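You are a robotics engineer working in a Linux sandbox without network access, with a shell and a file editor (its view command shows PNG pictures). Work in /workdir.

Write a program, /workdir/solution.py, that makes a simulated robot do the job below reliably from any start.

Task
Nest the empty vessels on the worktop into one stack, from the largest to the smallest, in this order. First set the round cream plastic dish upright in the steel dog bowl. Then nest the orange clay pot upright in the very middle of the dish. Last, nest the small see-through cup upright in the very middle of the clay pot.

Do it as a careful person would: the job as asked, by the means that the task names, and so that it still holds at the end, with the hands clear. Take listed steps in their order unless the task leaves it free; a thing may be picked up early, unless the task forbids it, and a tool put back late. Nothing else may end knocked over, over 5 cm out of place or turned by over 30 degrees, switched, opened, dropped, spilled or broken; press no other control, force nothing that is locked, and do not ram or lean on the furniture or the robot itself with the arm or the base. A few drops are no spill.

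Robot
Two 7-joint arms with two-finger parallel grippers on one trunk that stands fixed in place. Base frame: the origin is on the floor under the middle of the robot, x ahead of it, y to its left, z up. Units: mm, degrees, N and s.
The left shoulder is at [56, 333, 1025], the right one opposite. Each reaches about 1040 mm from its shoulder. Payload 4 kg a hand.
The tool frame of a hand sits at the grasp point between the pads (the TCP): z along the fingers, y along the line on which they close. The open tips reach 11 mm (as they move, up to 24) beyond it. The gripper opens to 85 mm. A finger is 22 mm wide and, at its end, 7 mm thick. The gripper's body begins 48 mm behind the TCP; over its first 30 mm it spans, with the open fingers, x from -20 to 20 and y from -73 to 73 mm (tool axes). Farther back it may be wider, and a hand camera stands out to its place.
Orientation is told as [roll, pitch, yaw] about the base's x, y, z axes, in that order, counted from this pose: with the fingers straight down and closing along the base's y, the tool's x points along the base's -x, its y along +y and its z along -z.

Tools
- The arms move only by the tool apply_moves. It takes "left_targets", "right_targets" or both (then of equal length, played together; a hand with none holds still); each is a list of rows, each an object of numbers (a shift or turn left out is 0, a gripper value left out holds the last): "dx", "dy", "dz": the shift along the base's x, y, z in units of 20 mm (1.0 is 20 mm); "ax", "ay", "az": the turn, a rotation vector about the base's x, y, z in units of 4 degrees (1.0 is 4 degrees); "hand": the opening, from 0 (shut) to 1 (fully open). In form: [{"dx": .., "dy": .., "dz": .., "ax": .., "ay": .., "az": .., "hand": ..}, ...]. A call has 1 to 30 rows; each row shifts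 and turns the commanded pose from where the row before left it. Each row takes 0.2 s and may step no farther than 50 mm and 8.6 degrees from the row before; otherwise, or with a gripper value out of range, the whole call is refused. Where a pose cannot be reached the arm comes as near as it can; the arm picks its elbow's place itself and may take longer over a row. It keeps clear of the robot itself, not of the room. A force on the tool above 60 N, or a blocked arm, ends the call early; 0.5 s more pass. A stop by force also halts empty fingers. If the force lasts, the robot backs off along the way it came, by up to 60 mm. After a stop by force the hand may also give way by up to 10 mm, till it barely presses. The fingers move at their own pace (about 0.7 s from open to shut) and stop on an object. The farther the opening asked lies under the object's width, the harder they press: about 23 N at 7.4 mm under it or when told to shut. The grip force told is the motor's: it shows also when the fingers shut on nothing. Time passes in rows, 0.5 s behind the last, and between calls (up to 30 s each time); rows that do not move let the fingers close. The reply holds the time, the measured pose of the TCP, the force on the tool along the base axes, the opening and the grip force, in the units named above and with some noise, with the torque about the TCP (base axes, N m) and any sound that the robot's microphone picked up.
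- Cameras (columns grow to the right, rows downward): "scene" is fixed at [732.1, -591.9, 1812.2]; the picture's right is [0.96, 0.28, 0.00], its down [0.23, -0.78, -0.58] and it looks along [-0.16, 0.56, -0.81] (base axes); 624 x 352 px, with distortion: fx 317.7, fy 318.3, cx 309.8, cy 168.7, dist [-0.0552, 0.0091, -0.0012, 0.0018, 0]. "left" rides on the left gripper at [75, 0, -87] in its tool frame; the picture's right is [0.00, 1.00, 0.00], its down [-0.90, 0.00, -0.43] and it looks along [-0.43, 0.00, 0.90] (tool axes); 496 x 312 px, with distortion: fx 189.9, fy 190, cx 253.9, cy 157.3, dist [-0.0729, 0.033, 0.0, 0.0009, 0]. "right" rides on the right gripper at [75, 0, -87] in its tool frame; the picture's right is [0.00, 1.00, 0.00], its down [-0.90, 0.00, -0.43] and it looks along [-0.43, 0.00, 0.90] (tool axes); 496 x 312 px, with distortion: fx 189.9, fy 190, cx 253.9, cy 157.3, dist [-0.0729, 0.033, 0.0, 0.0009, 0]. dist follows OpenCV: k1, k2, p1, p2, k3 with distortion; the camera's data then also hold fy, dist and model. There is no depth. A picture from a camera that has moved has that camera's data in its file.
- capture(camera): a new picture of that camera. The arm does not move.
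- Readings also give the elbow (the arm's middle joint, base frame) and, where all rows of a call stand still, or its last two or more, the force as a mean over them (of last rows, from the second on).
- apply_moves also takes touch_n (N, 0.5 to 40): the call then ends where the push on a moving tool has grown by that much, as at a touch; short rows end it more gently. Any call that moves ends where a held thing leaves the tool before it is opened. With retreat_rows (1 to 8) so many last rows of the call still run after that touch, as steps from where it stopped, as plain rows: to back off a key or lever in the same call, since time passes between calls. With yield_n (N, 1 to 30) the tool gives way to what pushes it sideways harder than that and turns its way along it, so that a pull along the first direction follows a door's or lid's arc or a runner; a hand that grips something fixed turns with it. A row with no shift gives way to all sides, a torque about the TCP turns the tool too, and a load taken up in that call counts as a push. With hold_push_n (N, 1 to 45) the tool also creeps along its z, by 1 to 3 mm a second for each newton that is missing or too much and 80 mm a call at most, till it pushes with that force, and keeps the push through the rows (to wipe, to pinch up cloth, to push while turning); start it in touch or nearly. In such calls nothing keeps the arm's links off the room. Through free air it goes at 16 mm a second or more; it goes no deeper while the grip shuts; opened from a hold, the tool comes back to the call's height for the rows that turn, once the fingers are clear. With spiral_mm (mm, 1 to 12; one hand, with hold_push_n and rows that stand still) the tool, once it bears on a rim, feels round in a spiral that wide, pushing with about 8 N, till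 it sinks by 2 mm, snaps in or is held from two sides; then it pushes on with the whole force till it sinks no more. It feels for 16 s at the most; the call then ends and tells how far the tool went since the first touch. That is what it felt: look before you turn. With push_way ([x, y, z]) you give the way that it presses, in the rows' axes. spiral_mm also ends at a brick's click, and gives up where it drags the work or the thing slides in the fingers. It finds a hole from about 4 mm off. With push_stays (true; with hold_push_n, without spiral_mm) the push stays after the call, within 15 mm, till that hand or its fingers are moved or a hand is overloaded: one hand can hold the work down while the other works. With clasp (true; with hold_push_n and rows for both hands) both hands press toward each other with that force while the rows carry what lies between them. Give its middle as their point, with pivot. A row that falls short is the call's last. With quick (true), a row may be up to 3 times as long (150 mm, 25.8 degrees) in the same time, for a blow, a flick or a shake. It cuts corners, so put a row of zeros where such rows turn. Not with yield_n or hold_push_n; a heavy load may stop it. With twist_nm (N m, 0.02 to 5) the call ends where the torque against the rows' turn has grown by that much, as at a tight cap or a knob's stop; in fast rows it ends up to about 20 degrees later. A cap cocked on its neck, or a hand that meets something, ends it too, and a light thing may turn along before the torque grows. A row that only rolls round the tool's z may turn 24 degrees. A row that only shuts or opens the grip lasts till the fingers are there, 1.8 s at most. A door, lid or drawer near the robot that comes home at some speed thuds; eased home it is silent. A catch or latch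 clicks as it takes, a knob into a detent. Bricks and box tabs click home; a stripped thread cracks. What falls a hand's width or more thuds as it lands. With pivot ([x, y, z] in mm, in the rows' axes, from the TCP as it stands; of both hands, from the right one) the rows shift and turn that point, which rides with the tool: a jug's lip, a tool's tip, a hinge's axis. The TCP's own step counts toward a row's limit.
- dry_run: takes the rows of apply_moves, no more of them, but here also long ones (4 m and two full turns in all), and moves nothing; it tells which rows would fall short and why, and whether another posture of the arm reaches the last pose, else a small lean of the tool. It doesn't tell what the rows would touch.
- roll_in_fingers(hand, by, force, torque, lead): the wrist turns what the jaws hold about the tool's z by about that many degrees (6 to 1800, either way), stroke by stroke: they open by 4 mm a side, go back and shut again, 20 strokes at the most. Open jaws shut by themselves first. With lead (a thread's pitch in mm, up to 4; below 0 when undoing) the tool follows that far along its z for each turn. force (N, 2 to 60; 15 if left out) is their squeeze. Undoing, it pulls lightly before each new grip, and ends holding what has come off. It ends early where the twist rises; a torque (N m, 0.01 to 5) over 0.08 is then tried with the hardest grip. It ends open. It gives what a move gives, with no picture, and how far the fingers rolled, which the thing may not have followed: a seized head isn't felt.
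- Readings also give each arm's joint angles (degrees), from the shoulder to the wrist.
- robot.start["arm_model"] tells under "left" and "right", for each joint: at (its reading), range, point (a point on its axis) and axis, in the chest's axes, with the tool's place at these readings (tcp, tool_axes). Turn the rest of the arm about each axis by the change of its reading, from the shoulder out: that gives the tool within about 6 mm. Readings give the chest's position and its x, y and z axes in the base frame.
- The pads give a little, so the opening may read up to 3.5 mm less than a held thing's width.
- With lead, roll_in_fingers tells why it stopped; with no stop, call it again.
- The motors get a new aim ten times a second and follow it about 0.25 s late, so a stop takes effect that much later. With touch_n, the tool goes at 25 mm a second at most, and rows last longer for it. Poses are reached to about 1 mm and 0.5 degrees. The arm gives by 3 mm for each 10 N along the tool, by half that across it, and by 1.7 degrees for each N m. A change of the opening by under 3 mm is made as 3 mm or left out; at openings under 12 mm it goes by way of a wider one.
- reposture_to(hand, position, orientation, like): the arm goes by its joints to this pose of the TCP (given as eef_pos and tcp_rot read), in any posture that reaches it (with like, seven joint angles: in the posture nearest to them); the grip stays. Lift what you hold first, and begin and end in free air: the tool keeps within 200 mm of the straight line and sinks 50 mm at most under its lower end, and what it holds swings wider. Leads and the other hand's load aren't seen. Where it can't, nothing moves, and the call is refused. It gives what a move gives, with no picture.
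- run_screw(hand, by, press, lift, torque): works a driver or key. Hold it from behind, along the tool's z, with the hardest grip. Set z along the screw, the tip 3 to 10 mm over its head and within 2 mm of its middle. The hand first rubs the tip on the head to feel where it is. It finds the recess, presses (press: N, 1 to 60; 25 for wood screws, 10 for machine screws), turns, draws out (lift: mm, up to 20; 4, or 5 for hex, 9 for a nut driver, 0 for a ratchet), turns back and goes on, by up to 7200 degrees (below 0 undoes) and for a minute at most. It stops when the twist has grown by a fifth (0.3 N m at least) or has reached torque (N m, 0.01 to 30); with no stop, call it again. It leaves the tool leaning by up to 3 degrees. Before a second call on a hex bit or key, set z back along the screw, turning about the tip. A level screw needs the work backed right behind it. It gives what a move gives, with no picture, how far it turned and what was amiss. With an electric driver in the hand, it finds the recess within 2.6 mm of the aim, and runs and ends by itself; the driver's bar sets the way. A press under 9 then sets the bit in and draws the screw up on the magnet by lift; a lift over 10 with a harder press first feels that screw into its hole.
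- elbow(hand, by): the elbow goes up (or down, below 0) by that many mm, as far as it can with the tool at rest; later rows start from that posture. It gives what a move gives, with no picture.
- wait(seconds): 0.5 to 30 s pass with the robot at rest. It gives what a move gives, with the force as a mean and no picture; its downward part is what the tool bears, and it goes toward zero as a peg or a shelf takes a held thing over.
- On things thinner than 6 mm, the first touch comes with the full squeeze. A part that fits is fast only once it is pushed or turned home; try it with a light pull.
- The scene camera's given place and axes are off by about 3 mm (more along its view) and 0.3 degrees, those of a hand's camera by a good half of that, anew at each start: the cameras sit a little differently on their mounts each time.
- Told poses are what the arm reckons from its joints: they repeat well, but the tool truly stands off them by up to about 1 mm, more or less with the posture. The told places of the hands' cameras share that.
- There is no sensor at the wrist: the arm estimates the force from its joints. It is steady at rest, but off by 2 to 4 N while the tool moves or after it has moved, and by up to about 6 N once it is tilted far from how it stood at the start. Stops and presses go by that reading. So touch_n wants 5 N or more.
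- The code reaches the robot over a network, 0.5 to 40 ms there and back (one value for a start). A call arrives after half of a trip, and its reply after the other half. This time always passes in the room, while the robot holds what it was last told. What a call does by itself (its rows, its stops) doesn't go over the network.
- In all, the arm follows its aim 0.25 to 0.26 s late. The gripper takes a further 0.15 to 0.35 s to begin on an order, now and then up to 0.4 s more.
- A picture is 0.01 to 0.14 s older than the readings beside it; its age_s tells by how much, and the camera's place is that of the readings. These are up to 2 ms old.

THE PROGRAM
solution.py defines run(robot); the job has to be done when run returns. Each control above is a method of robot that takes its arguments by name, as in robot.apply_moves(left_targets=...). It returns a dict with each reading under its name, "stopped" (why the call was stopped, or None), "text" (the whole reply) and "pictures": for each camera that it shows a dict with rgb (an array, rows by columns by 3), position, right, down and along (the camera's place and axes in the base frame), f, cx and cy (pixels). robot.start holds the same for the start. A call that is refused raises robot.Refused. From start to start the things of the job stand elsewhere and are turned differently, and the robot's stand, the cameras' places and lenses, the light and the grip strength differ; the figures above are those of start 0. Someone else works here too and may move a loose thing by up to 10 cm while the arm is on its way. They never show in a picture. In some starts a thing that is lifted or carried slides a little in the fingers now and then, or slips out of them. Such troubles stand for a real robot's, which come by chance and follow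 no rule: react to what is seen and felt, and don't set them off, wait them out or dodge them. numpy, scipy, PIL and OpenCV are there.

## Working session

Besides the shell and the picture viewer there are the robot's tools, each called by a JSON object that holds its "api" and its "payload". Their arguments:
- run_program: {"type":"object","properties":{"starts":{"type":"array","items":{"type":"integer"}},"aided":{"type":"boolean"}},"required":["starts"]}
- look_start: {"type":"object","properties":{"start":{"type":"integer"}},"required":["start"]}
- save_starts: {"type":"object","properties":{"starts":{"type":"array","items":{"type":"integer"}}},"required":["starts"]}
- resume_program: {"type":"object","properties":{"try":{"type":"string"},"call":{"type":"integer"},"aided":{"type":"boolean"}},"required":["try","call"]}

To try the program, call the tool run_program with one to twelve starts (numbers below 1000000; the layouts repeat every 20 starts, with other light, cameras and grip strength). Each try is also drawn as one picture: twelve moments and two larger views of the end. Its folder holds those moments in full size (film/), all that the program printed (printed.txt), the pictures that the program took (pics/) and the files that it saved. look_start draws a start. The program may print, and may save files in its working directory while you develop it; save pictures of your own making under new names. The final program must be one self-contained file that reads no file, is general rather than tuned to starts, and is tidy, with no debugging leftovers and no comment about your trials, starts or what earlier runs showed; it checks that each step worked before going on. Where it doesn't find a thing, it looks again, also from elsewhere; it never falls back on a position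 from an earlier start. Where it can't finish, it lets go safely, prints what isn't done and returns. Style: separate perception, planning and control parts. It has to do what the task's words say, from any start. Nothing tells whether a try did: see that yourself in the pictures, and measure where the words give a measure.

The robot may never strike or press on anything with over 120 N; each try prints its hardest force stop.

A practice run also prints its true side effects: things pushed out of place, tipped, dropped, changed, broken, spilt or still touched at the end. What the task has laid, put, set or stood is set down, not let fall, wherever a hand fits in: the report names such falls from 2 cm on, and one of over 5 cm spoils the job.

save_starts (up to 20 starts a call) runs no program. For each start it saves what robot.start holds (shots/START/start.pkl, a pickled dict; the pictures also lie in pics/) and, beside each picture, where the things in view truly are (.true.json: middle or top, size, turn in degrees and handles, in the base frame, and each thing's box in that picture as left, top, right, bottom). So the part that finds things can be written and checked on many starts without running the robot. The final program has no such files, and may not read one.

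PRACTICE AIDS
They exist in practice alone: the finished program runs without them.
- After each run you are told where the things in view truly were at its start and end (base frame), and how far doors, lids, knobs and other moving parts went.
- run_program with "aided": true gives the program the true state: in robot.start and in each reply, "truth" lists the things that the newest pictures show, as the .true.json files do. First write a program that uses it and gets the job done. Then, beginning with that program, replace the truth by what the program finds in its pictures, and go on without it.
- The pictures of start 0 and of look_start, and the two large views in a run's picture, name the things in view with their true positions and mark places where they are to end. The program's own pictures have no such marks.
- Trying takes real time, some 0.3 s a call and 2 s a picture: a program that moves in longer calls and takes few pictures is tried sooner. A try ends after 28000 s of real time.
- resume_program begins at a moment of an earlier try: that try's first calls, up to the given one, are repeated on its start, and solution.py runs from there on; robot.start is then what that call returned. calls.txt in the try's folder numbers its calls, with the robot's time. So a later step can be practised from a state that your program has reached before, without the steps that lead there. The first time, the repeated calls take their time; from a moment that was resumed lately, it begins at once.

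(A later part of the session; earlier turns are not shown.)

```bash
cd /workdir && wc -l dev/parts/*.py dev/aided_job.py && cat dev/parts/00_head.py dev/parts/10_geom.py
```

```text
   90 dev/parts/00_head.py
  107 dev/parts/10_geom.py
  284 dev/parts/30_plan.py
   78 dev/parts/40_control.py
  106 dev/aided_job.py
  665 total
"""Nest the dish, the clay pot and the see-through cup in the dog bowl.

Parts: known shapes, geometry, perception, planning, control and the job itself.
Units are mm and degrees; places are in the robot's base frame.
"""
from dataclasses import dataclass, replace
from itertools import product

import cv2
import numpy as np
from scipy import ndimage
from scipy.optimize import least_squares
from scipy.spatial import cKDTree
from scipy.spatial.transform import Rotation

# ----------------------------------------------------------------------------------------------
# Known shapes
# ----------------------------------------------------------------------------------------------

WORKTOP_Z = 910.0
UP = np.array([0.0, 0.0, 1.0])


@dataclass(frozen=True)
class Vessel:
    """A round vessel. Its outer profile is a list of (height, radius) from foot to rim."""
    name: str
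    profile: tuple
    floor: float = 7.0

    @property
    def height(self):
        return self.profile[-1][0]

    @property
    def radius(self):
        return self.profile[-1][1]

    def radius_at(self, height):
        return np.interp(height, *zip(*self.profile))


BOWL = Vessel("dog bowl", ((0, 72), (55, 100)))
DISH = Vessel("dish", ((0, 48), (49, 66)))
POT = Vessel("clay pot", ((0, 30), (60, 39), (63, 44), (81, 45)))
CUP = Vessel("cup", ((0, 24), (58, 33)))
STACK = (BOWL, DISH, POT, CUP)

# The cluttered corner of the room, measured from the point of the worktop under the arch of the
# iron's cord. Where that point lies for the robot is found in the pictures.
CORD = (
    ((-97, -6, 10), (-102, -31, 10), (-135, -37, 5), (-168, -23, 6), (-189, 5, 8), (-183, 55, 8),
     (-156, 95, 8), (-118, 88, 14), (-93, 52, 42), (-73, 30, 62), (-51, -2, 88), (-28, -25, 110),
     (-17, -31, 132), (-5, -12, 155), (-2, 24, 151), (-17, 57, 132), (-54, 68, 79), (-69, 90, 58)),
    ((-26, 48, 87), (-8, 39, 114), (2, 32, 146), (9, 60, 182), (2, 96, 170)),
    ((35, 30, 120), (48, -10, 150), (58, -33, 154), (56, -62, 147), (43, -62, 132), (31, -12, 138)),
)
CORD_RADIUS = 5.0
CLUTTER = (((-121, 26), 32, 32), ((123, 37), 46, 280), ((67, 135), 70, 300))  # middle, radius, height
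FRONT_EDGE_X, BACK_WALL_X, SINK_Y, SIDE_WALL_Y = -397.0, 180.0, -643.0, 255.0

# The arm and the hand.
SHOULDER = {"left": np.array([60.0, 330.0, 1025.0]), "right": np.array([60.0, -330.0, 1025.0])}
UPPER_ARM, FOREARM, WRIST_TO_TCP = 420.8, 314.4, 309.5
FINGERS_DOWN = np.diag([-1.0, 1.0, -1.0])
FULL_OPENING = 85.0
CAMERA_IN_TOOL = np.array([75.0, 0.0, -87.0])


def tip_reach(opening):
    """How far the finger tips stand beyond the TCP; they swing on links 57 mm long."""
    return np.sqrt(57.15 ** 2 - (opening / 2 - 5) ** 2) - 32.85


def hand_balls(opening):
    """The hand and wrist as balls (x, y, z, radius) in the tool frame."""
    y, tip = opening / 2, tip_reach(opening)
    finger = [(x, y + 3, tip - z, 6) for x in (-6, 6) for z in (5, 14)]
    finger += [(x, y + 7, tip - 27, 10) for x in (-4, 4)]
    finger += [(0, y + 14, tip - 44, 16), (0, y / 2 + 34, -42, 16), (0, y / 6 + 48, -64, 16)]
    finger += [(x, y / 2 + 12, -50, 14) for x in (-8, 8)]
    balls = finger + [(x, -y, z, r) for x, y, z, r in finger]
    balls += [(0, y, -85, 34) for y in (-14, 14)]
    balls += [(0, 0, -z, 46) for z in (125, 170, 215, 260, 310)]
    balls += [(78, y, -94, 21) for y in (-8, 8)] + [(52, 0, -114, 18)]
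    balls += [(-42, y, z, 17) for y, z in product((-12, 12), (-92, -116))]
    balls += [(64, y, -150, 26) for y in (-24, 24)]
    return np.array(balls, float)


# ----------------------------------------------------------------------------------------------
# Geometry
# ----------------------------------------------------------------------------------------------

def unit(vector):
    vector = np.asarray(vector, float)
    return vector / np.maximum(np.linalg.norm(vector, axis=-1, keepdims=True), 1e-9)


def heading(azimuth):
    """The level unit vector at this azimuth."""
    angle = np.radians(azimuth)
    return np.stack([np.cos(angle), np.sin(angle), np.zeros_like(angle)], axis=-1)


def azimuth_of(vector):
    return np.degrees(np.arctan2(vector[1], vector[0]))


def rotation(vector):
    """The matrix of a rotation vector in degrees."""
    return Rotation.from_rotvec(vector, degrees=True).as_matrix()


def turn_between(first, second):
    """The rotation vector that takes one orientation to the other."""
    return Rotation.from_matrix(second @ first.T).as_rotvec(degrees=True)


def apart(first, second):
    """The distance between two places, seen from above."""
    return float(np.linalg.norm(np.asarray(first)[:2] - np.asarray(second)[:2]))


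def on_worktop(place):
    return np.array([place[0], place[1], WORKTOP_Z])


@dataclass(frozen=True)
class Pose:
    """A frame: a tool's, or a vessel's with its origin under the foot and z along its axis."""
    at: np.ndarray
    axes: np.ndarray

    @staticmethod
    def upright(at):
        return Pose(np.asarray(at, float), np.eye(3))

    @property
    def axis(self):
        return self.axes[:, 2]

    @property
    def tilt(self):
        return float(np.degrees(np.arccos(np.clip(self.axis[2], -1, 1))))

    def __matmul__(self, other):
        return Pose(self.at + self.axes @ other.at, self.axes @ other.axes)

    def inverse(self):
        return Pose(-self.axes.T @ self.at, self.axes.T)

    def points(self, local):
        return self.at + local @ self.axes.T

    def shifted(self, by):
        return Pose(self.at + by, self.axes)

    def backed(self, distance):
        """The same pose, drawn back along its own z."""
        return self.shifted(-distance * self.axis)

    def turned(self, vector):
        return Pose(self.at, rotation(vector) @ self.axes)

    def levelled(self):
        """The same pose after the least turn that sets its z upright."""
        return self.turned(unit(np.cross(self.axis, UP)) * self.tilt)


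def leaning(azimuth, lean, roll=180.0):
    """Tool axes whose fingers point down and by `lean` toward `azimuth`. With a roll of 180 the
    camera rides on the side that they point to."""
    return Rotation.from_euler("ZYZ", [azimuth, -lean, roll], degrees=True).as_matrix() @ FINGERS_DOWN


def between(poses, step, turn):
    """The way through these poses, cut into steps of at most `step` mm and `turn` degrees."""
    way = [poses[0]]
    for start, end in zip(poses, poses[1:]):
        shift, vector = end.at - start.at, turn_between(start.axes, end.axes)
        count = int(max(1, np.ceil(np.linalg.norm(shift) / step), np.ceil(np.linalg.norm(vector) / turn)))
        parts = np.arange(1, count + 1) / count
        way += [Pose(start.at + part * shift, axes @ start.axes)
                for part, axes in zip(parts, rotation(parts[:, None] * vector))]
    return way


def circle(radius, height, count):
    return heading(np.arange(count) * 360 / count) * radius + UP * height


def cord_points(step=6.0):
    strands = [[Pose.upright(point) for point in strand] for strand in CORD]
    return np.array([pose.at for strand in strands for pose in between(strand, step, 1)])
```

```bash
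cd /workdir && cat dev/parts/30_plan.py
```

```text
# ----------------------------------------------------------------------------------------------
# Planning
# ----------------------------------------------------------------------------------------------

WALL_THICKNESS = 6.0
LEAST_GAP = 5.0          # no plan comes nearer than this to anything
EASY_GAP = 22.0          # plans that keep this much room count as equally safe
APPROACH = 45.0          # the straight way along the fingers into a grasp
LIFT = 14.0              # a vessel is first lifted by this much and looked at
HOVER = 14.0             # room between a carried vessel's foot and the rim below it


def postures(hand, at, axes):
    """The elbow-up joint angles for tool poses (arrays), and a strain for each: 0 where the pose is
    comfortable, growing toward the joints' ends, infinite out of reach."""
    reach = at - WRIST_TO_TCP * axes[..., 2] - SHOULDER[hand]
    span, level = np.linalg.norm(reach, axis=-1), np.hypot(reach[..., 0], reach[..., 1])
    swing = np.arctan2(reach[..., 1], reach[..., 0])
    bend = np.arccos(np.clip((span ** 2 - UPPER_ARM ** 2 - FOREARM ** 2) / (2 * UPPER_ARM * FOREARM), -1, 1))
    pitch = np.arctan2(level, reach[..., 2]) - np.arctan2(FOREARM * np.sin(bend), UPPER_ARM + FOREARM * np.cos(bend))
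    forearm = Rotation.from_euler("ZY", np.stack([swing, pitch + bend], -1).reshape(-1, 2)).as_matrix()
    wrist = np.swapaxes(forearm.reshape(axes.shape), -1, -2) @ axes * [-1, -1, 1]
    twist = np.arctan2(wrist[..., 1, 2], wrist[..., 0, 2])
    flex = np.arccos(np.clip(wrist[..., 2, 2], -1, 1))
    roll = np.arctan2(wrist[..., 2, 1], -wrist[..., 2, 0])
    side = 1 if hand == "left" else -1
    joints = np.degrees(np.stack([-side * swing, pitch, 0 * swing, bend, side * twist, flex, side * roll], -1))
    strain = np.zeros(span.shape)
    for joint, easy, end in ((1, 12, -12), (3, 42, 16), (3, 120, 138), (5, 30, 12), (5, 100, 112)):
        strain = np.maximum(strain, (joints[..., joint] - easy) / (end - easy))
    for joint, easy, end in ((4, 70, 140), (6, 115, 160)):
        strain = np.maximum(strain, (np.abs(joints[..., joint]) - easy) / (end - easy))
    return joints, np.where(strain < 1, strain, np.inf)


def arrays(poses):
    return np.array([pose.at for pose in poses]), np.array([pose.axes for pose in poses])


def strain_along(hand, way):
    """The worst strain on a way of close poses; infinite if a joint would have to jump."""
    joints, strain = postures(hand, *arrays(way))
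    return strain.max() if np.abs(np.diff(joints, axis=0)).max(initial=0) < 90 else np.inf


def vessel_balls(vessel):
    """A vessel's outside as balls (x, y, z, radius) in its own frame."""
    count = int(vessel.radius / 2.5)
    rings = [circle(vessel.radius_at(height) - 4, height, count)
             for height in (4, vessel.height / 2, vessel.height - 4)]
    rings.append(circle(vessel.radius / 2, vessel.height - 4, count // 2))
    points = np.vstack(rings)
    return np.column_stack([points, np.full(len(points), 4.0)])


def distance_to_solid(outside, above):
    """The distance to an upright solid, from how far a point is outside its side and above its top."""
    return np.hypot(np.maximum(outside, 0), np.maximum(above, 0)) + np.minimum(np.maximum(outside, above), 0)


class Room:
    """Where the corner's clutter and the vessels are believed to be."""

    def __init__(self, corner):
        self.corner = corner
        self.vessels = {}
        self.cord = cKDTree(corner + cord_points())

    def gap(self, at, axes, balls, without=(), worktop=True):
        """For each pose (arrays), the least gap between balls that ride with it and the room."""
        points = at[..., None, :] + balls[:, :3] @ np.swapaxes(axes, -1, -2)
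        x, y, z = np.moveaxis(points - self.corner, -1, 0)
        gaps = [BACK_WALL_X - x, SIDE_WALL_Y - y] + ([z + 6] if worktop else [])
        gaps.append(np.minimum(self.cord.query(points, distance_upper_bound=90)[0], 90) - CORD_RADIUS)
        for (mx, my), radius, height in CLUTTER:
            gaps.append(distance_to_solid(np.hypot(x - mx, y - my) - radius, z - height))
        for vessel, pose in self.vessels.items():
            if vessel not in without:
                x, y, z = np.moveaxis((points - pose.at) @ pose.axes, -1, 0)
                outside = np.hypot(x, y) - vessel.radius_at(z)
                gaps.append(distance_to_solid(outside, np.maximum(z - vessel.height, -z)))
        return (np.min(gaps, axis=0) - balls[:, 3]).min(axis=-1)

    def inland(self, places):
        """How far places are from the worktop's front edge and from the sink."""
        local = places - self.corner
        return np.minimum(local[..., 0] - FRONT_EDGE_X, local[..., 1] - SINK_Y)

    def headroom_gap(self, vessel, places):
        """The gap round a vessel that stands at these places and is lifted straight up from them."""
        at = places[..., None, :] + np.arange(0, 81, 20)[:, None] * UP
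        axes = np.broadcast_to(np.eye(3), at.shape + (3,))
        return self.gap(at, axes, vessel_balls(vessel), (vessel,), worktop=False).min(axis=-1)

    def free_places(self, vessel, near):
        """Places with room to set a vessel down and take it again, the nearest first."""
        grid = np.array(list(product(np.arange(FRONT_EDGE_X, BACK_WALL_X, 30), np.arange(SINK_Y, 60, 30), [0])))
        places = self.corner + grid
        places = places[self.inland(places) > vessel.radius + 35]
        places = places[self.headroom_gap(vessel, places) > 35]
        return places[np.argsort(np.linalg.norm((places - near)[:, :2], axis=1))]


def crowding(gap):
    """A cost that is 0 with ample room, 1 at the least gap allowed and infinite below it."""
    return np.where(gap < LEAST_GAP, np.inf, np.maximum(EASY_GAP - gap, 0) / (EASY_GAP - LEAST_GAP))


@dataclass(frozen=True)
class Grasp:
    """A way to hold a vessel: the tool in the vessel's frame, the openings to come with and to hold
    with, the widths that a good hold reads, and how much it is disliked."""
    tool: Pose
    loose: float
    tight: float
    widths: tuple
    cost: float


def rim_pinches(vessel, slope, loose):
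    """One finger inside and one outside the wall, with the pads flat on it."""
    grasps, depth = [], 16.0
    for azimuth, slant, flip in product(range(0, 360, 12), (0, -12, 12, -24, 24, -36, 36), (1, -1)):
        out, along = heading(azimuth), heading(azimuth + 90)
        normal = rotation(slope * along) @ out
        down = np.cross(along, normal)
        fingers = rotation(slant * normal) @ down
        tips = out * (vessel.radius - WALL_THICKNESS / 2) + UP * vessel.height + down * depth / 2
        tips += fingers * depth / 2 / np.cos(np.radians(slant))
        axes = np.column_stack([np.cross(flip * normal, fingers), flip * normal, fingers])
        tool = Pose(tips, axes).backed(tip_reach(WALL_THICKNESS))
        camera_below = max(0.0, -axes[2, 0])
        grasps.append(Grasp(tool, loose, 0.0, (2.0, 12.0), (slant / 36) ** 2 + 3 * camera_below))
    return grasps


def inside_grips(vessel, leans):
    """Both finger tips spread against the inside of the wall, so that nothing stands out round it."""
    grasps, depth, width = [], 16.0, 29.0
    for azimuth, lean in product(range(0, 360, 12), leans):
        tips = Pose(UP * (vessel.height - depth), leaning(azimuth, lean))
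        grasps.append(Grasp(tips.backed(tip_reach(width)), 13.0, width + 9, (width - 4, width + 12), (lean / 20) ** 2))
    return grasps


def grasps_for(vessel, nesting):
    if vessel is CUP:
        return inside_grips(CUP, range(0, 19 if nesting else 37, 6))
    return rim_pinches(DISH, 20, 26) if vessel is DISH else rim_pinches(POT, 0, 26)


@dataclass(frozen=True)
class Transfer:
    """Taking a vessel with one hand and turning it by `turn` about the upright on its way."""
    hand: str
    grasp: Grasp
    turn: float


def carry_ways(start, goal, turn):
    """Ways of an upright vessel from one place to another, as corner poses, the simplest first."""
    sideways = np.cross(UP, unit(on_worktop(goal) - on_worktop(start)))
    end = Pose(goal, rotation(turn * UP))
    for height, detour in product((0, 25, 50), (0, 60, -60, 130, -130)):
        top = max(start[2], goal[2]) + height
        first, last = (Pose(np.append(at[:2], top), axes) for at, axes in ((start, np.eye(3)), (goal, end.axes)))
        middle = Pose((first.at + last.at) / 2 + detour * sideways, rotation(turn / 2 * UP))
        yield [Pose.upright(start), first, middle, last, end]


def plan_carry(room, hand, vessel, hold, opening, start, goal, turn):
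    """The tool's poses that carry a vessel clear of all else, or None. `hold` is the tool in the
    frame of the upright vessel."""
    for corners in carry_ways(start, goal, turn):
        way = between(corners, 20, 7)
        tools = [pose @ hold for pose in way]
        if np.isinf(strain_along(hand, tools)) or room.inland(arrays(way)[0]).min() < min(room.inland(start), 60) - 5:
            continue
        gaps = np.minimum(room.gap(*arrays(way), vessel_balls(vessel), (vessel,), worktop=False),
                          room.gap(*arrays(tools), hand_balls(opening), (vessel,)))
        if gaps.min() >= min(gaps[0], gaps[-1], 10) - 2:
            return tools
    return None


def plan_transfer(room, vessel, rest, hover, nesting):
    """The best way to take a standing vessel over `hover` down to `rest`, or None."""
    grasps = grasps_for(vessel, nesting)
    foot = room.vessels[vessel].at
    offsets, axes = arrays([grasp.tool for grasp in grasps])
    backs = np.linspace(0, 2 * APPROACH, 7)[:, None, None]
    entry, entry_axes = foot + offsets - backs * axes[..., 2], np.broadcast_to(axes, (len(backs),) + axes.shape)
    costs = np.array([grasp.cost for grasp in grasps])
    costs = costs + 2 * crowding(room.gap(entry, entry_axes, hand_balls(grasps[0].loose), (vessel,)).min(axis=0))
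    turns = np.arange(-120, 121, 15)
    spins = rotation(turns[:, None] * UP)[:, None]
    spun_offsets, spun_axes = (spins @ offsets[..., None])[..., 0], spins @ axes
    options = []
    for hand in SHOULDER:
        take = postures(hand, entry, entry_axes)[1].max(axis=0)
        put = np.maximum(*(postures(hand, at + spun_offsets, spun_axes)[1] for at in (rest, hover + 12 * UP)))
        total = costs + take ** 2 + 1.5 * put ** 2 + np.abs(turns)[:, None] / 200
        options += [(total[i, k], hand, k, turns[i]) for i, k in zip(*np.nonzero(np.isfinite(total)))]
    for _, hand, k, turn in sorted(options)[:600:6]:
        grasp = grasps[k]
        if plan_carry(room, hand, vessel, grasp.tool, grasp.widths[1], foot + LIFT * UP, hover, turn):
            return Transfer(hand, grasp, float(turn))
    return None


def hooks(vessel):
    """Tool poses, in the vessel's frame, whose shut fingers just touch the inside of its wall at +x."""
    found, balls, radii = [], hand_balls(0)[:20], np.arange(20.0, vessel.radius)
    top = np.array([vessel.radius - WALL_THICKNESS / 2, vessel.height - WALL_THICKNESS / 2])
    wall = np.array([vessel.radius_at(0) - WALL_THICKNESS / 2, 0]) - top
    for azimuth, lean, roll in product(range(120, 241, 20), (15, 25, 35, 45), range(0, 360, 30)):
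        tool = Pose(UP * (vessel.height - 17), leaning(azimuth, lean, roll)).backed(tip_reach(0))
        points = tool.points(balls[:, :3]) + radii[:, None, None] * heading(0)
        flat = np.stack([np.hypot(points[..., 0], points[..., 1]), points[..., 2]], -1) - top
        nearest = np.clip(flat @ wall / (wall @ wall), 0, 1)[..., None] * wall
        gaps = (np.linalg.norm(flat - nearest, axis=-1) - balls[:, 3]).min(axis=1)
        found.append(tool.shifted(radii[np.argmax(gaps < WALL_THICKNESS / 2)] * heading(0)))
    return found


@dataclass(frozen=True)
class Drag:
    """Drawing a vessel over the worktop: the tool where it touches the wall, and the shift."""
    hand: str
    tool: Pose
    shift: np.ndarray

    PLAY = 8.0  # the fingers go in and out this far from the wall

    @property
    def entry(self):
        return self.tool.shifted(-self.PLAY * unit(self.shift))


def plan_drag(room, vessel):
    """The best way to draw a vessel out to where it can be lifted, or None."""
    foot, body, shut = room.vessels[vessel].at, vessel_balls(vessel), hand_balls(0)
    offsets, axes = arrays(hooks(vessel))
    lengths = np.arange(0.0, 171, 10)
    goals = []
    for azimuth in range(0, 360, 6):
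        places = foot + lengths[:, None] * heading(azimuth)
        gaps = room.gap(places, np.broadcast_to(np.eye(3), places.shape + (3,)), body, (vessel,), worktop=False)
        passable = np.minimum.accumulate(gaps) >= min(gaps[0], LEAST_GAP) - 2
        passable &= room.inland(places) > vessel.radius + 20
        costs = np.where(passable, 3 * crowding(room.headroom_gap(vessel, places)) + lengths / 200, np.inf)
        if np.isfinite(costs.min()):
            goals.append((costs.min(), azimuth, lengths[costs.argmin()]))
    best, least = None, np.inf
    for cost, azimuth, length in sorted(goals)[:12]:
        spin, out = rotation(azimuth * UP), heading(azimuth)
        touch, spun = foot + offsets @ spin.T, spin @ axes
        stops = [touch + along * out for along in np.linspace(0, length, 6)]
        stops += [touch + along * out - back * spun[..., 2]
                  for along, back in product((-Drag.PLAY, length - Drag.PLAY), (0, 20, 40, 65, 90))]
        stops, stop_axes = np.array(stops), np.broadcast_to(spun, (len(stops),) + spun.shape)
        tight = crowding(room.gap(stops, stop_axes, shut, (vessel,)).min(axis=0))
        for hand in SHOULDER:
            total = cost + 3 * tight + postures(hand, stops, stop_axes)[1].max(axis=0) ** 2 + 2 * (1 + spun[:, 2, 2])
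            k = total.argmin()
            if total[k] < least:
                best, least = Drag(hand, Pose(touch[k], spun[k]), length * out), total[k]
    return best


def gate(hand, tool):
    """A pose in free air, high and toward the shoulder, from which a straight way leads to `tool`."""
    wrist = tool.backed(WRIST_TO_TCP).at - SHOULDER[hand]
    level = np.hypot(wrist[0], wrist[1])
    inward = -unit(wrist * [1, 1, 0]) * max(level - 430, 0)
    return tool.shifted(inward + UP * max(WORKTOP_Z + 230 - tool.at[2], 0))


def parking(hand):
    """Where a hand waits: off the worktop and out of the scene camera's way."""
    azimuth, distance, height = (-8, 330, 1230) if hand == "left" else (-62, 340, 1170)
    return Pose(SHOULDER[hand] * [1, 1, 0] + distance * heading(azimuth) + height * UP, leaning(azimuth, 8))
```

```bash
cd /workdir && cat dev/parts/40_control.py dev/aided_job.py dev/common.py dev/tplan.py
```

```text
# ----------------------------------------------------------------------------------------------
# Control
# ----------------------------------------------------------------------------------------------

class Setback(Exception):
    """A step did not go as planned; the job looks again and plans anew."""


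class Arms:
    """Moves the hands and keeps their newest readings."""

    def __init__(self, robot):
        self.robot = robot
        self.readings = robot.start

    def pose(self, hand):
        turn = Rotation.from_euler("xyz", self.readings[hand + "_tcp_rot"], degrees=True)
        return Pose(np.array(self.readings[hand + "_eef_pos"], float), turn.as_matrix() @ FINGERS_DOWN)

    def width(self, hand):
        return float(self.readings[hand + "_width"])

    def picture(self, camera):
        return self.robot.capture(camera=camera)["pictures"][camera]

    def _play(self, hand, rows, **limits):
        self.readings = self.robot.apply_moves(**{hand + "_targets": rows}, **limits)
        return self.readings["stopped"]

    def follow(self, hand, poses, step=30.0, touch=None):
        """Go straight from pose to pose. Returns why the move was stopped, or None."""
        way = between([self.pose(hand)] + list(poses), step, 7.0)
        rows = []
        for start, end in zip(way, way[1:]):
            values = np.append((end.at - start.at) / 20, turn_between(start.axes, end.axes) / 4)
            rows.append(dict(zip(("dx", "dy", "dz", "ax", "ay", "az"), map(float, values))))
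        for first in range(0, len(rows), 30):
            stopped = self._play(hand, rows[first:first + 30], **({"touch_n": touch} if touch else {}))
            if stopped:
                return stopped
        return None

    def miss(self, hand, pose):
        """How far the tool is from a pose, with a degree counting as 2 mm."""
        now = self.pose(hand)
        return max(np.linalg.norm(now.at - pose.at), 2 * np.linalg.norm(turn_between(now.axes, pose.axes)))

    def move(self, hand, poses, step=30.0, touch=None, within=4.0):
        """Like follow, but it has to arrive."""
        stopped = self.follow(hand, poses, step, touch)
        for _ in range(2):
            if not stopped and self.miss(hand, poses[-1]) > within:
                stopped = self.follow(hand, poses[-1:], step, touch)
        if stopped or self.miss(hand, poses[-1]) > within + 3:
            raise Setback(f"the {hand} hand did not arrive: {stopped or 'it fell short'}")

    def swing(self, hand, pose):
        """Go through free air into the elbow-up posture for a pose."""
        joints = postures(hand, pose.at, pose.axes)[0]
        angles = Rotation.from_matrix(pose.axes @ FINGERS_DOWN).as_euler("xyz", degrees=True)
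        try:
            self.readings = self.robot.reposture_to(
                hand=hand, position=pose.at.tolist(), orientation=angles.tolist(), like=joints.tolist())
        except self.robot.Refused as refusal:
            raise Setback(f"the {hand} arm found no way: {refusal}") from refusal
        self.move_on_if_short(hand, pose)

    def move_on_if_short(self, hand, pose):
        if self.readings["stopped"] or self.miss(hand, pose) > 10:
            raise Setback(f"the {hand} arm was held up: {self.readings['stopped']}")

    def set_opening(self, hand, opening):
        self._play(hand, [{"hand": opening / FULL_OPENING}] * 2)

    def rest(self, seconds):
        self.readings = self.robot.wait(seconds=seconds)


import pickle, time
NAMES={BOWL:'dog bowl',DISH:'soaking dish',POT:'clay pot',CUP:'dosing cup'}
class Spy:
    def __init__(s,robot):
        s.r=robot; s.start=robot.start; s.Refused=robot.Refused; s.T={}; s.n=0; s.last=robot.start; s.tag=''; s.eat(robot.start,'start')
    def eat(s,r,what):
        if 'time' in r: s.last=r
        for t in r.get('truth',[]):
            if t['name'] in NAMES.values():
                o=s.T.get(t['name'])
                if o and (np.abs(np.array(o['centre'])-t['centre']).max()>1.5 or abs(o['tilt']-t['tilt'])>1): print('      *',t['name'],[int(v) for v in t['centre']],'tilt',t['tilt'],'yaw',t['yaw'],t['foot_top_z'])
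                s.T[t['name']]=t
    def __getattr__(s,name):
        def f(**kw):
            r=getattr(s.r,name)(**kw)
            if name=='capture':
                pickle.dump(dict(pic=r['pictures'][kw['camera']],cam=kw['camera'],tag=s.tag,truth={**s.T,**{t['name']:t for t in r.get('truth',[])}},readings={k:v for k,v in s.last.items() if k not in('pictures','truth','arm_model')}),open('snap_%03d_%s_%s.pkl'%(s.n,kw['camera'],s.tag),'wb')); s.n+=1
            elif name!='dry_run':
                h=kw.get('hand') or ('left' if 'left_targets' in kw else 'right')
                print('  t%.1f'%r['time'],name[:4],h[0],r[h+'_eef_pos'],'F',r[h+'_force'],'w',r[h+'_width'],'J',[round(j) for j in r[h+'_joint angles']],r['stopped'] or '',{k:v for k,v in r.items() if 'short' in k or 'sound' in k or 'hear' in k} or '')
            s.eat(r,name); return r
        return f
def run(robot):
    spy=Spy(robot); arms=Arms(spy)
    def truth(v):
        t=spy.T[NAMES[v]]; return Pose.upright(np.array(t['centre'][:2]+[(t['foot_top_z'][0]+t['foot_top_z'][1]-v.height)/2]))
    def look(cam,tag):
        spy.tag=tag; arms.picture(cam)
        for v in STACK: room.vessels[v]=truth(v)
    room=Room(on_worktop(truth(DISH).at))
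    def park(h):
        if arms.miss(h,parking(h))>20: arms.swing(h,parking(h))
    def come(h,tool,opening,v):
        park('left' if h=='right' else 'right')
        far=tool.backed(2*APPROACH)
        arms.swing(h,gate(h,far)); arms.set_opening(h,opening); look(h,'gate_'+v.name[-3:])
        was=room.vessels[v].at
        arms.move(h,[far]); look(h,'far_'+v.name[-3:])
        arms.move(h,[tool.backed(APPROACH)]); look(h,'near_'+v.name[-3:])
    def leave(h):
        far=arms.pose(h).backed(2*APPROACH)
        arms.move(h,[far]); look(h,'left'); arms.move(h,[gate(h,far)]); look(h,'leftgate')
    park('right'); park('left'); look('scene','parked')
    def transfer(v,below,t,rest,hover):
        h=t.hand; g=t.grasp; was=room.vessels[v]; tool=was@g.tool
        print('transfer',v.name,h,'turn',t.turn,'lean %.0f'%(180-tool.tilt),'cost %.2f'%g.cost,np.round(g.tool.at))
        come(h,tool,g.loose,v)
        if apart(was.at,room.vessels[v].at)>4: leave(h); raise Setback('moved')
        arms.move(h,[tool],touch=8); look(h,'in_'+v.name[-3:])
        arms.set_opening(h,g.tight); look(h,'grip_'+v.name[-3:])
        try:
            arms.move(h,[tool.shifted(LIFT*UP)],step=7); look(h,'lift_'+v.name[-3:])
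            hold=room.vessels[v].inverse()@arms.pose(h)
            way=plan_carry(room,h,v,hold,g.widths[1],room.vessels[v].at,hover,t.turn)
            if not way: raise Setback('no carry')
            k=len(way)*2//3
            arms.move(h,way[:k],step=20); look(h,'mid_'+v.name[-3:])
            arms.move(h,way[k:],step=20); look(h,'hover_'+v.name[-3:]); look('scene','hover')
            if apart(room.vessels[v].at,hover)>15: raise Setback('lost')
            if below: rest=room.vessels[below].at+below.floor*UP
            d=(rest-room.vessels[v].at)*[1,1,0]
            arms.move(h,[arms.pose(h).shifted(d)],within=1)
            look(h,'over_'+v.name[-3:])
            d=rest-room.vessels[v].at
            if d[2]<-30:
                arms.follow(h,[arms.pose(h).shifted(d+15*UP)],touch=8); look(h,'low_'+v.name[-3:])
            d=rest-room.vessels[v].at
            arms.follow(h,[arms.pose(h).shifted(d-3*UP)],step=3,touch=6); look(h,'down_'+v.name[-3:])
        except Setback as e:
            look(h,'lost'); look('scene','lost'); arms.set_opening(h,g.loose); leave(h); raise
        arms.set_opening(h,18 if v is not CUP else g.loose); look(h,'open_'+v.name[-3:])
        leave(h)
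    for v,below in zip(STACK[1:],STACK):
        for attempt in range(5):
            look('scene','round')
            if spy.T[NAMES[v]]['tilt']>20: print('TIPPED',v.name); return
            if apart(room.vessels[v].at,room.vessels[below].at)<12: break
            try:
                t0=time.process_time()
                if v is DISH and room.headroom_gap(v,room.vessels[v].at)<2:
                    d=plan_drag(room,v); was=room.vessels[v]
                    print('drag',d and (d.hand,np.round(d.shift),np.round(d.tool.at),np.round(d.tool.axes,2).tolist()),time.process_time()-t0)
                    if not d: return
                    h=d.hand
                    come(h,d.entry,0,v)
                    if apart(was.at,room.vessels[v].at)>4: leave(h); raise Setback('moved')
                    arms.move(h,[d.entry],touch=8); look(h,'hooked')
                    arms.move(h,[d.tool.shifted(d.shift)],step=10); look(h,'dragged')
                    arms.move(h,[d.entry.shifted(d.shift)],step=10)
                    leave(h); continue
                b=room.vessels[below].at
                rest=b+below.floor*UP; hover=b+(max(below.height,BOWL.height-7)+HOVER)*UP
                t=plan_transfer(room,v,rest,hover,True)
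                if not t:
                    below_=None
                    for place in room.free_places(v,b)[:40:2]:
                        t=plan_transfer(room,v,place,place+LIFT*UP,False)
                        if t: break
                    print('relay',place,time.process_time()-t0)
                    transfer(v,None,t,place,place+LIFT*UP)
                else:
                    print('planned',time.process_time()-t0)
                    transfer(v,below,t,rest,hover)
            except Setback as e: print('SETBACK',e)
    park('right'); park('left'); look('scene','end')
    for v in STACK: print('END',v.name,spy.T[NAMES[v]]['centre'],spy.T[NAMES[v]]['tilt'],spy.T[NAMES[v]]['foot_top_z'])
import json,glob,pickle,time,os
D=os.path.dirname(os.path.abspath(__file__))
src=''.join(open(f).read() for f in sorted(glob.glob(D+'/parts/*.py')))
exec(compile(src,'solution','exec'))
NAMES={BOWL:'dog bowl',DISH:'soaking dish',POT:'clay pot',CUP:'dosing cup'}
def start_truth(s):
    th={}
    for c in ['left','right','scene']:
        for t in json.load(open(f'{D}/../shots/{s}/pics/000_{c}.true.json'))['things']: th[t['name']]=t
    return th
def foot(t,v): return np.array(t['centre'][:2]+[(t['foot_top_z'][0]+t['foot_top_z'][1]-v.height)/2])
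def true_room(s):
    th=start_truth(s); room=Room(on_worktop(th['soaking dish']['centre']))
    for v in STACK: room.vessels[v]=Pose.upright(on_worktop(th[NAMES[v]]['centre']))
    return room
from common import *
for s in range(20):
    room=true_room(s); t0=time.time()
    d=plan_drag(room,DISH); out=f'{s}: '
    if d:
        stops=between([d.entry.backed(90),d.entry,d.tool.shifted(d.shift),d.entry.shifted(d.shift).backed(90)],10,5)
        g=room.gap(*arrays(stops),hand_balls(0),(DISH,)).min()
        room.vessels[DISH]=room.vessels[DISH].shifted(d.shift)
        out+=f'drag {d.hand[0]} {np.round(d.shift[:2])} lean {180-d.tool.tilt:.0f} gap {g:.0f} end {room.headroom_gap(DISH,room.vessels[DISH].at):.0f} st {strain_along(d.hand,stops):.1f} ({time.time()-t0:.1f}s)'
    else: out+='NO DRAG'
    for v,below in zip(STACK[1:],STACK):
        t0=time.time(); b=room.vessels[below].at
        rest=b+7*UP; t=plan_transfer(room,v,rest,b+(below.height+HOVER)*UP,True)
        out+=f' | {v.name[-4:]} '+(f'{t.hand[0]} lean {180-t.grasp.tool.tilt:.0f} turn {t.turn:.0f}' if t else 'NONE')+f' ({time.time()-t0:.1f}s)'
        room.vessels[v]=Pose.upright(rest)
    print(out)
```

```bash
cd /workdir && cat > dev/build.sh <<'EOF'
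#!/bin/bash
cd /workdir
if [ "$1" = aided ]; then cat dev/parts/00* dev/parts/10* dev/parts/30* dev/parts/40* dev/aided_job.py > solution.py
elif [ "$1" = spy ]; then cat dev/parts/*.py dev/spy_tail.py > solution.py
else cat dev/parts/*.py > solution.py; fi
EOF
chmod +x dev/build.sh && dev/build.sh aided && python3 -c "import solution"
```

```text
(no output)
```

{"api": "run_program", "payload": {"starts": [0], "aided": true}}

```text
start 0: the program ran to its end; ended at 214 s after 215 calls; force stops 0; side effects: none; picture: runs/009_start0/film.png
truly, at the start (base frame, mm): soaking dish middle [795.0, 275.0, 934.0], turned -90.0 degrees; dog bowl middle [654.0, -279.0, 937.0], turned 101.0 degrees; clay pot middle [501.0, 206.0, 950.0], turned 62.0 degrees; dosing cup middle [619.0, 22.0, 939.0], turned -47.0 degrees; iron plug middle [674.0, 301.0, 925.0], turned -140.0 degrees; washer programme dial middle [405.0, -106.0, 809.0], turned to 0.0 degrees (shut 0.0, open 315.0); soap drawer middle [482.0, 257.0, 790.0], slid to 0.0 (shut 0.0, open 190.0); washer temperature key middle [403.0, 126.0, 790.0], slid to -0.0 (shut 0.0, open 2.0); washer start key middle [404.0, -196.0, 796.0], slid to -0.0 (shut 0.0, open 2.0); washer spin key middle [403.0, 91.0, 790.0], slid to -0.0 (shut 0.0, open 2.0); iron cord middle [757.0, 326.0, 991.0]; washer delay key middle [403.0, 0.0, 790.0], slid to -0.0 (shut 0.0, open 2.0); washer extra rinse key middle [403.0, 48.0, 790.0], slid to -0.0 (shut 0.0, open 2.0)
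truly, at the end (base frame, mm): soaking dish middle [654.0, -281.0, 938.0], turned -95.0 degrees; dog bowl middle [653.0, -281.0, 937.0], turned 101.0 degrees; clay pot middle [655.0, -280.0, 958.0], turned 59.0 degrees; dosing cup middle [816.0, -247.0, 939.0], turned -68.0 degrees; iron plug middle [674.0, 301.0, 925.0], turned -140.0 degrees; iron cord middle [757.0, 326.0, 991.0]
truly, parts that move: washer programme dial turns from 0 (shut) to 315 (open) degrees: 0 at the start, 0 to 0 on the way, 0 at the end; soap drawer slides from 0 (shut) to 190 (open) mm: 0 at the start, 0 to 0 on the way, 0 at the end; washer temperature key slides from 0 (shut) to 2 (open) mm: -0 at the start, -0 to -0 on the way, -0 at the end; washer start key slides from 0 (shut) to 2 (open) mm: -0 at the start, -0 to -0 on the way, -0 at the end; washer spin key slides from 0 (shut) to 2 (open) mm: -0 at the start, -0 to -0 on the way, -0 at the end; washer delay key slides from 0 (shut) to 2 (open) mm: -0 at the start, -0 to -0 on the way, -0 at the end; washer extra rinse key slides from 0 (shut) to 2 (open) mm: -0 at the start, -0 to -0 on the way, -0 at the end; black iron heat dial turns from 0 (shut) to 240 (open) degrees: 0 at the start, 0 to 0 on the way, 0 at the end
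sing cup [818, -248, 939] tilt 1 yaw -67.0 [910.0, 969.0]
  t185.8 appl r [812.1, -249.2, 969.4] F [0.3, 0.8, 1.3] w 13.2 J [8, 50, 2, 48, 2, 58, -8]  
  t187.2 appl r [775.9, -249.1, 1051.5] F [-0.1, 1.3, 0.8] w 13.2 J [8, 42, 2, 48, 2, 66, -8]  
  t189.2 appl r [610.0, -270.9, 1139.0] F [1.9, 0.6, 1.5] w 13.2 J [9, 16, 1, 76, 3, 65, -8]  
relay [ 818. -248.  910.] 0.38286016900000064
transfer cup right turn 0.0 lean 24 cost 1.44 [-10.   0.  63.]
  t190.5 repo r [611.5, -270.7, 1140.1] F [1.3, -1.5, -0.1] w 13.2 J [9, 16, 1, 75, 3, 65, -8]  
  t191.4 appl r [611.5, -270.7, 1140.2] F [1.2, -1.5, -0.2] w 13.2 J [9, 16, 1, 75, 3, 65, -8]  
  t193.4 appl r [771.5, -249.5, 1055.2] F [0.7, -2.2, -0.5] w 13.2 J [8, 41, 2, 49, 2, 66, -8]  
  t194.4 appl r [789.6, -248.7, 1015.6] F [-0.9, -0.7, 0.5] w 13.2 J [9, 44, 2, 51, 2, 61, -8]  
  t196.8 appl r [806.9, -249.3, 972.1] F [-0.5, -1.4, 1.8] w 13.2 J [8, 48, 2, 51, 2, 57, -8]  
  t198.4 appl r [806.8, -249.2, 972.3] F [-1.2, -1.1, 0.9] w 37.6 J [8, 48, 2, 51, 2, 57, -7]  
      * dosing cup [814, -249, 940] tilt 2 yaw -67.0 [910.0, 971.0]
  t199.6 appl r [807.9, -248.9, 988.3] F [1.6, 0.9, -1.5] w 38.0 J [8, 49, 2, 47, 2, 61, -8]  
      * dosing cup [814, -249, 956] tilt 1 yaw -68.0 [926.0, 986.0]
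  t200.8 appl r [809.4, -248.3, 987.8] F [0.0, 0.2, -0.6] w 38.0 J [8, 49, 2, 46, 2, 61, -8]  
      * dosing cup [816, -248, 955] tilt 1 yaw -68.0 [925.0, 985.0]
  t201.8 appl r [811.8, -247.7, 985.4] F [1.0, 0.9, 0.0] w 38.0 J [8, 49, 2, 46, 2, 61, -8]  
      * dosing cup [818, -248, 953] tilt 1 yaw -68.0 [923.0, 983.0]
  t202.7 appl r [811.8, -247.7, 985.8] F [0.8, 0.7, 0.0] w 38.0 J [8, 49, 2, 46, 2, 61, -8]  
  t204.4 appl r [812.1, -247.7, 972.0] F [1.9, -0.4, 4.9] w 38.4 J [8, 50, 2, 48, 2, 59, -8]  
      * dosing cup [818, -247, 940] tilt 1 yaw -68.0 [909.0, 970.0]
  t206.4 appl r [811.8, -248.0, 968.3] F [-0.8, 0.4, 0.7] w 13.2 J [8, 50, 2, 48, 2, 58, -8]  
      * dosing cup [816, -247, 939] tilt 0 yaw -68.0 [910.0, 968.0]
  t207.9 appl r [775.4, -248.1, 1050.5] F [0.4, -0.7, 1.5] w 13.6 J [9, 42, 2, 49, 2, 66, -8]  
  t209.9 appl r [610.4, -271.1, 1140.7] F [2.8, -1.7, 1.0] w 13.6 J [9, 16, 1, 75, 3, 65, -8]  
  t213.8 repo r [219.2, -630.7, 1169.9] F [0.7, 0.3, -1.8] w 13.6 J [-63, -2, 0, 86, 0, 88, 1]  
END dog bowl [653.0, -281.0, 937.0] 0 [910.0, 965.0]
END dish [654.0, -281.0, 938.0] 0 [914.0, 963.0]
END clay pot [655.0, -280.0, 958.0] 0 [918.0, 999.0]
END cup [816.0, -247.0, 939.0] 0 [910.0, 968.0]
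```

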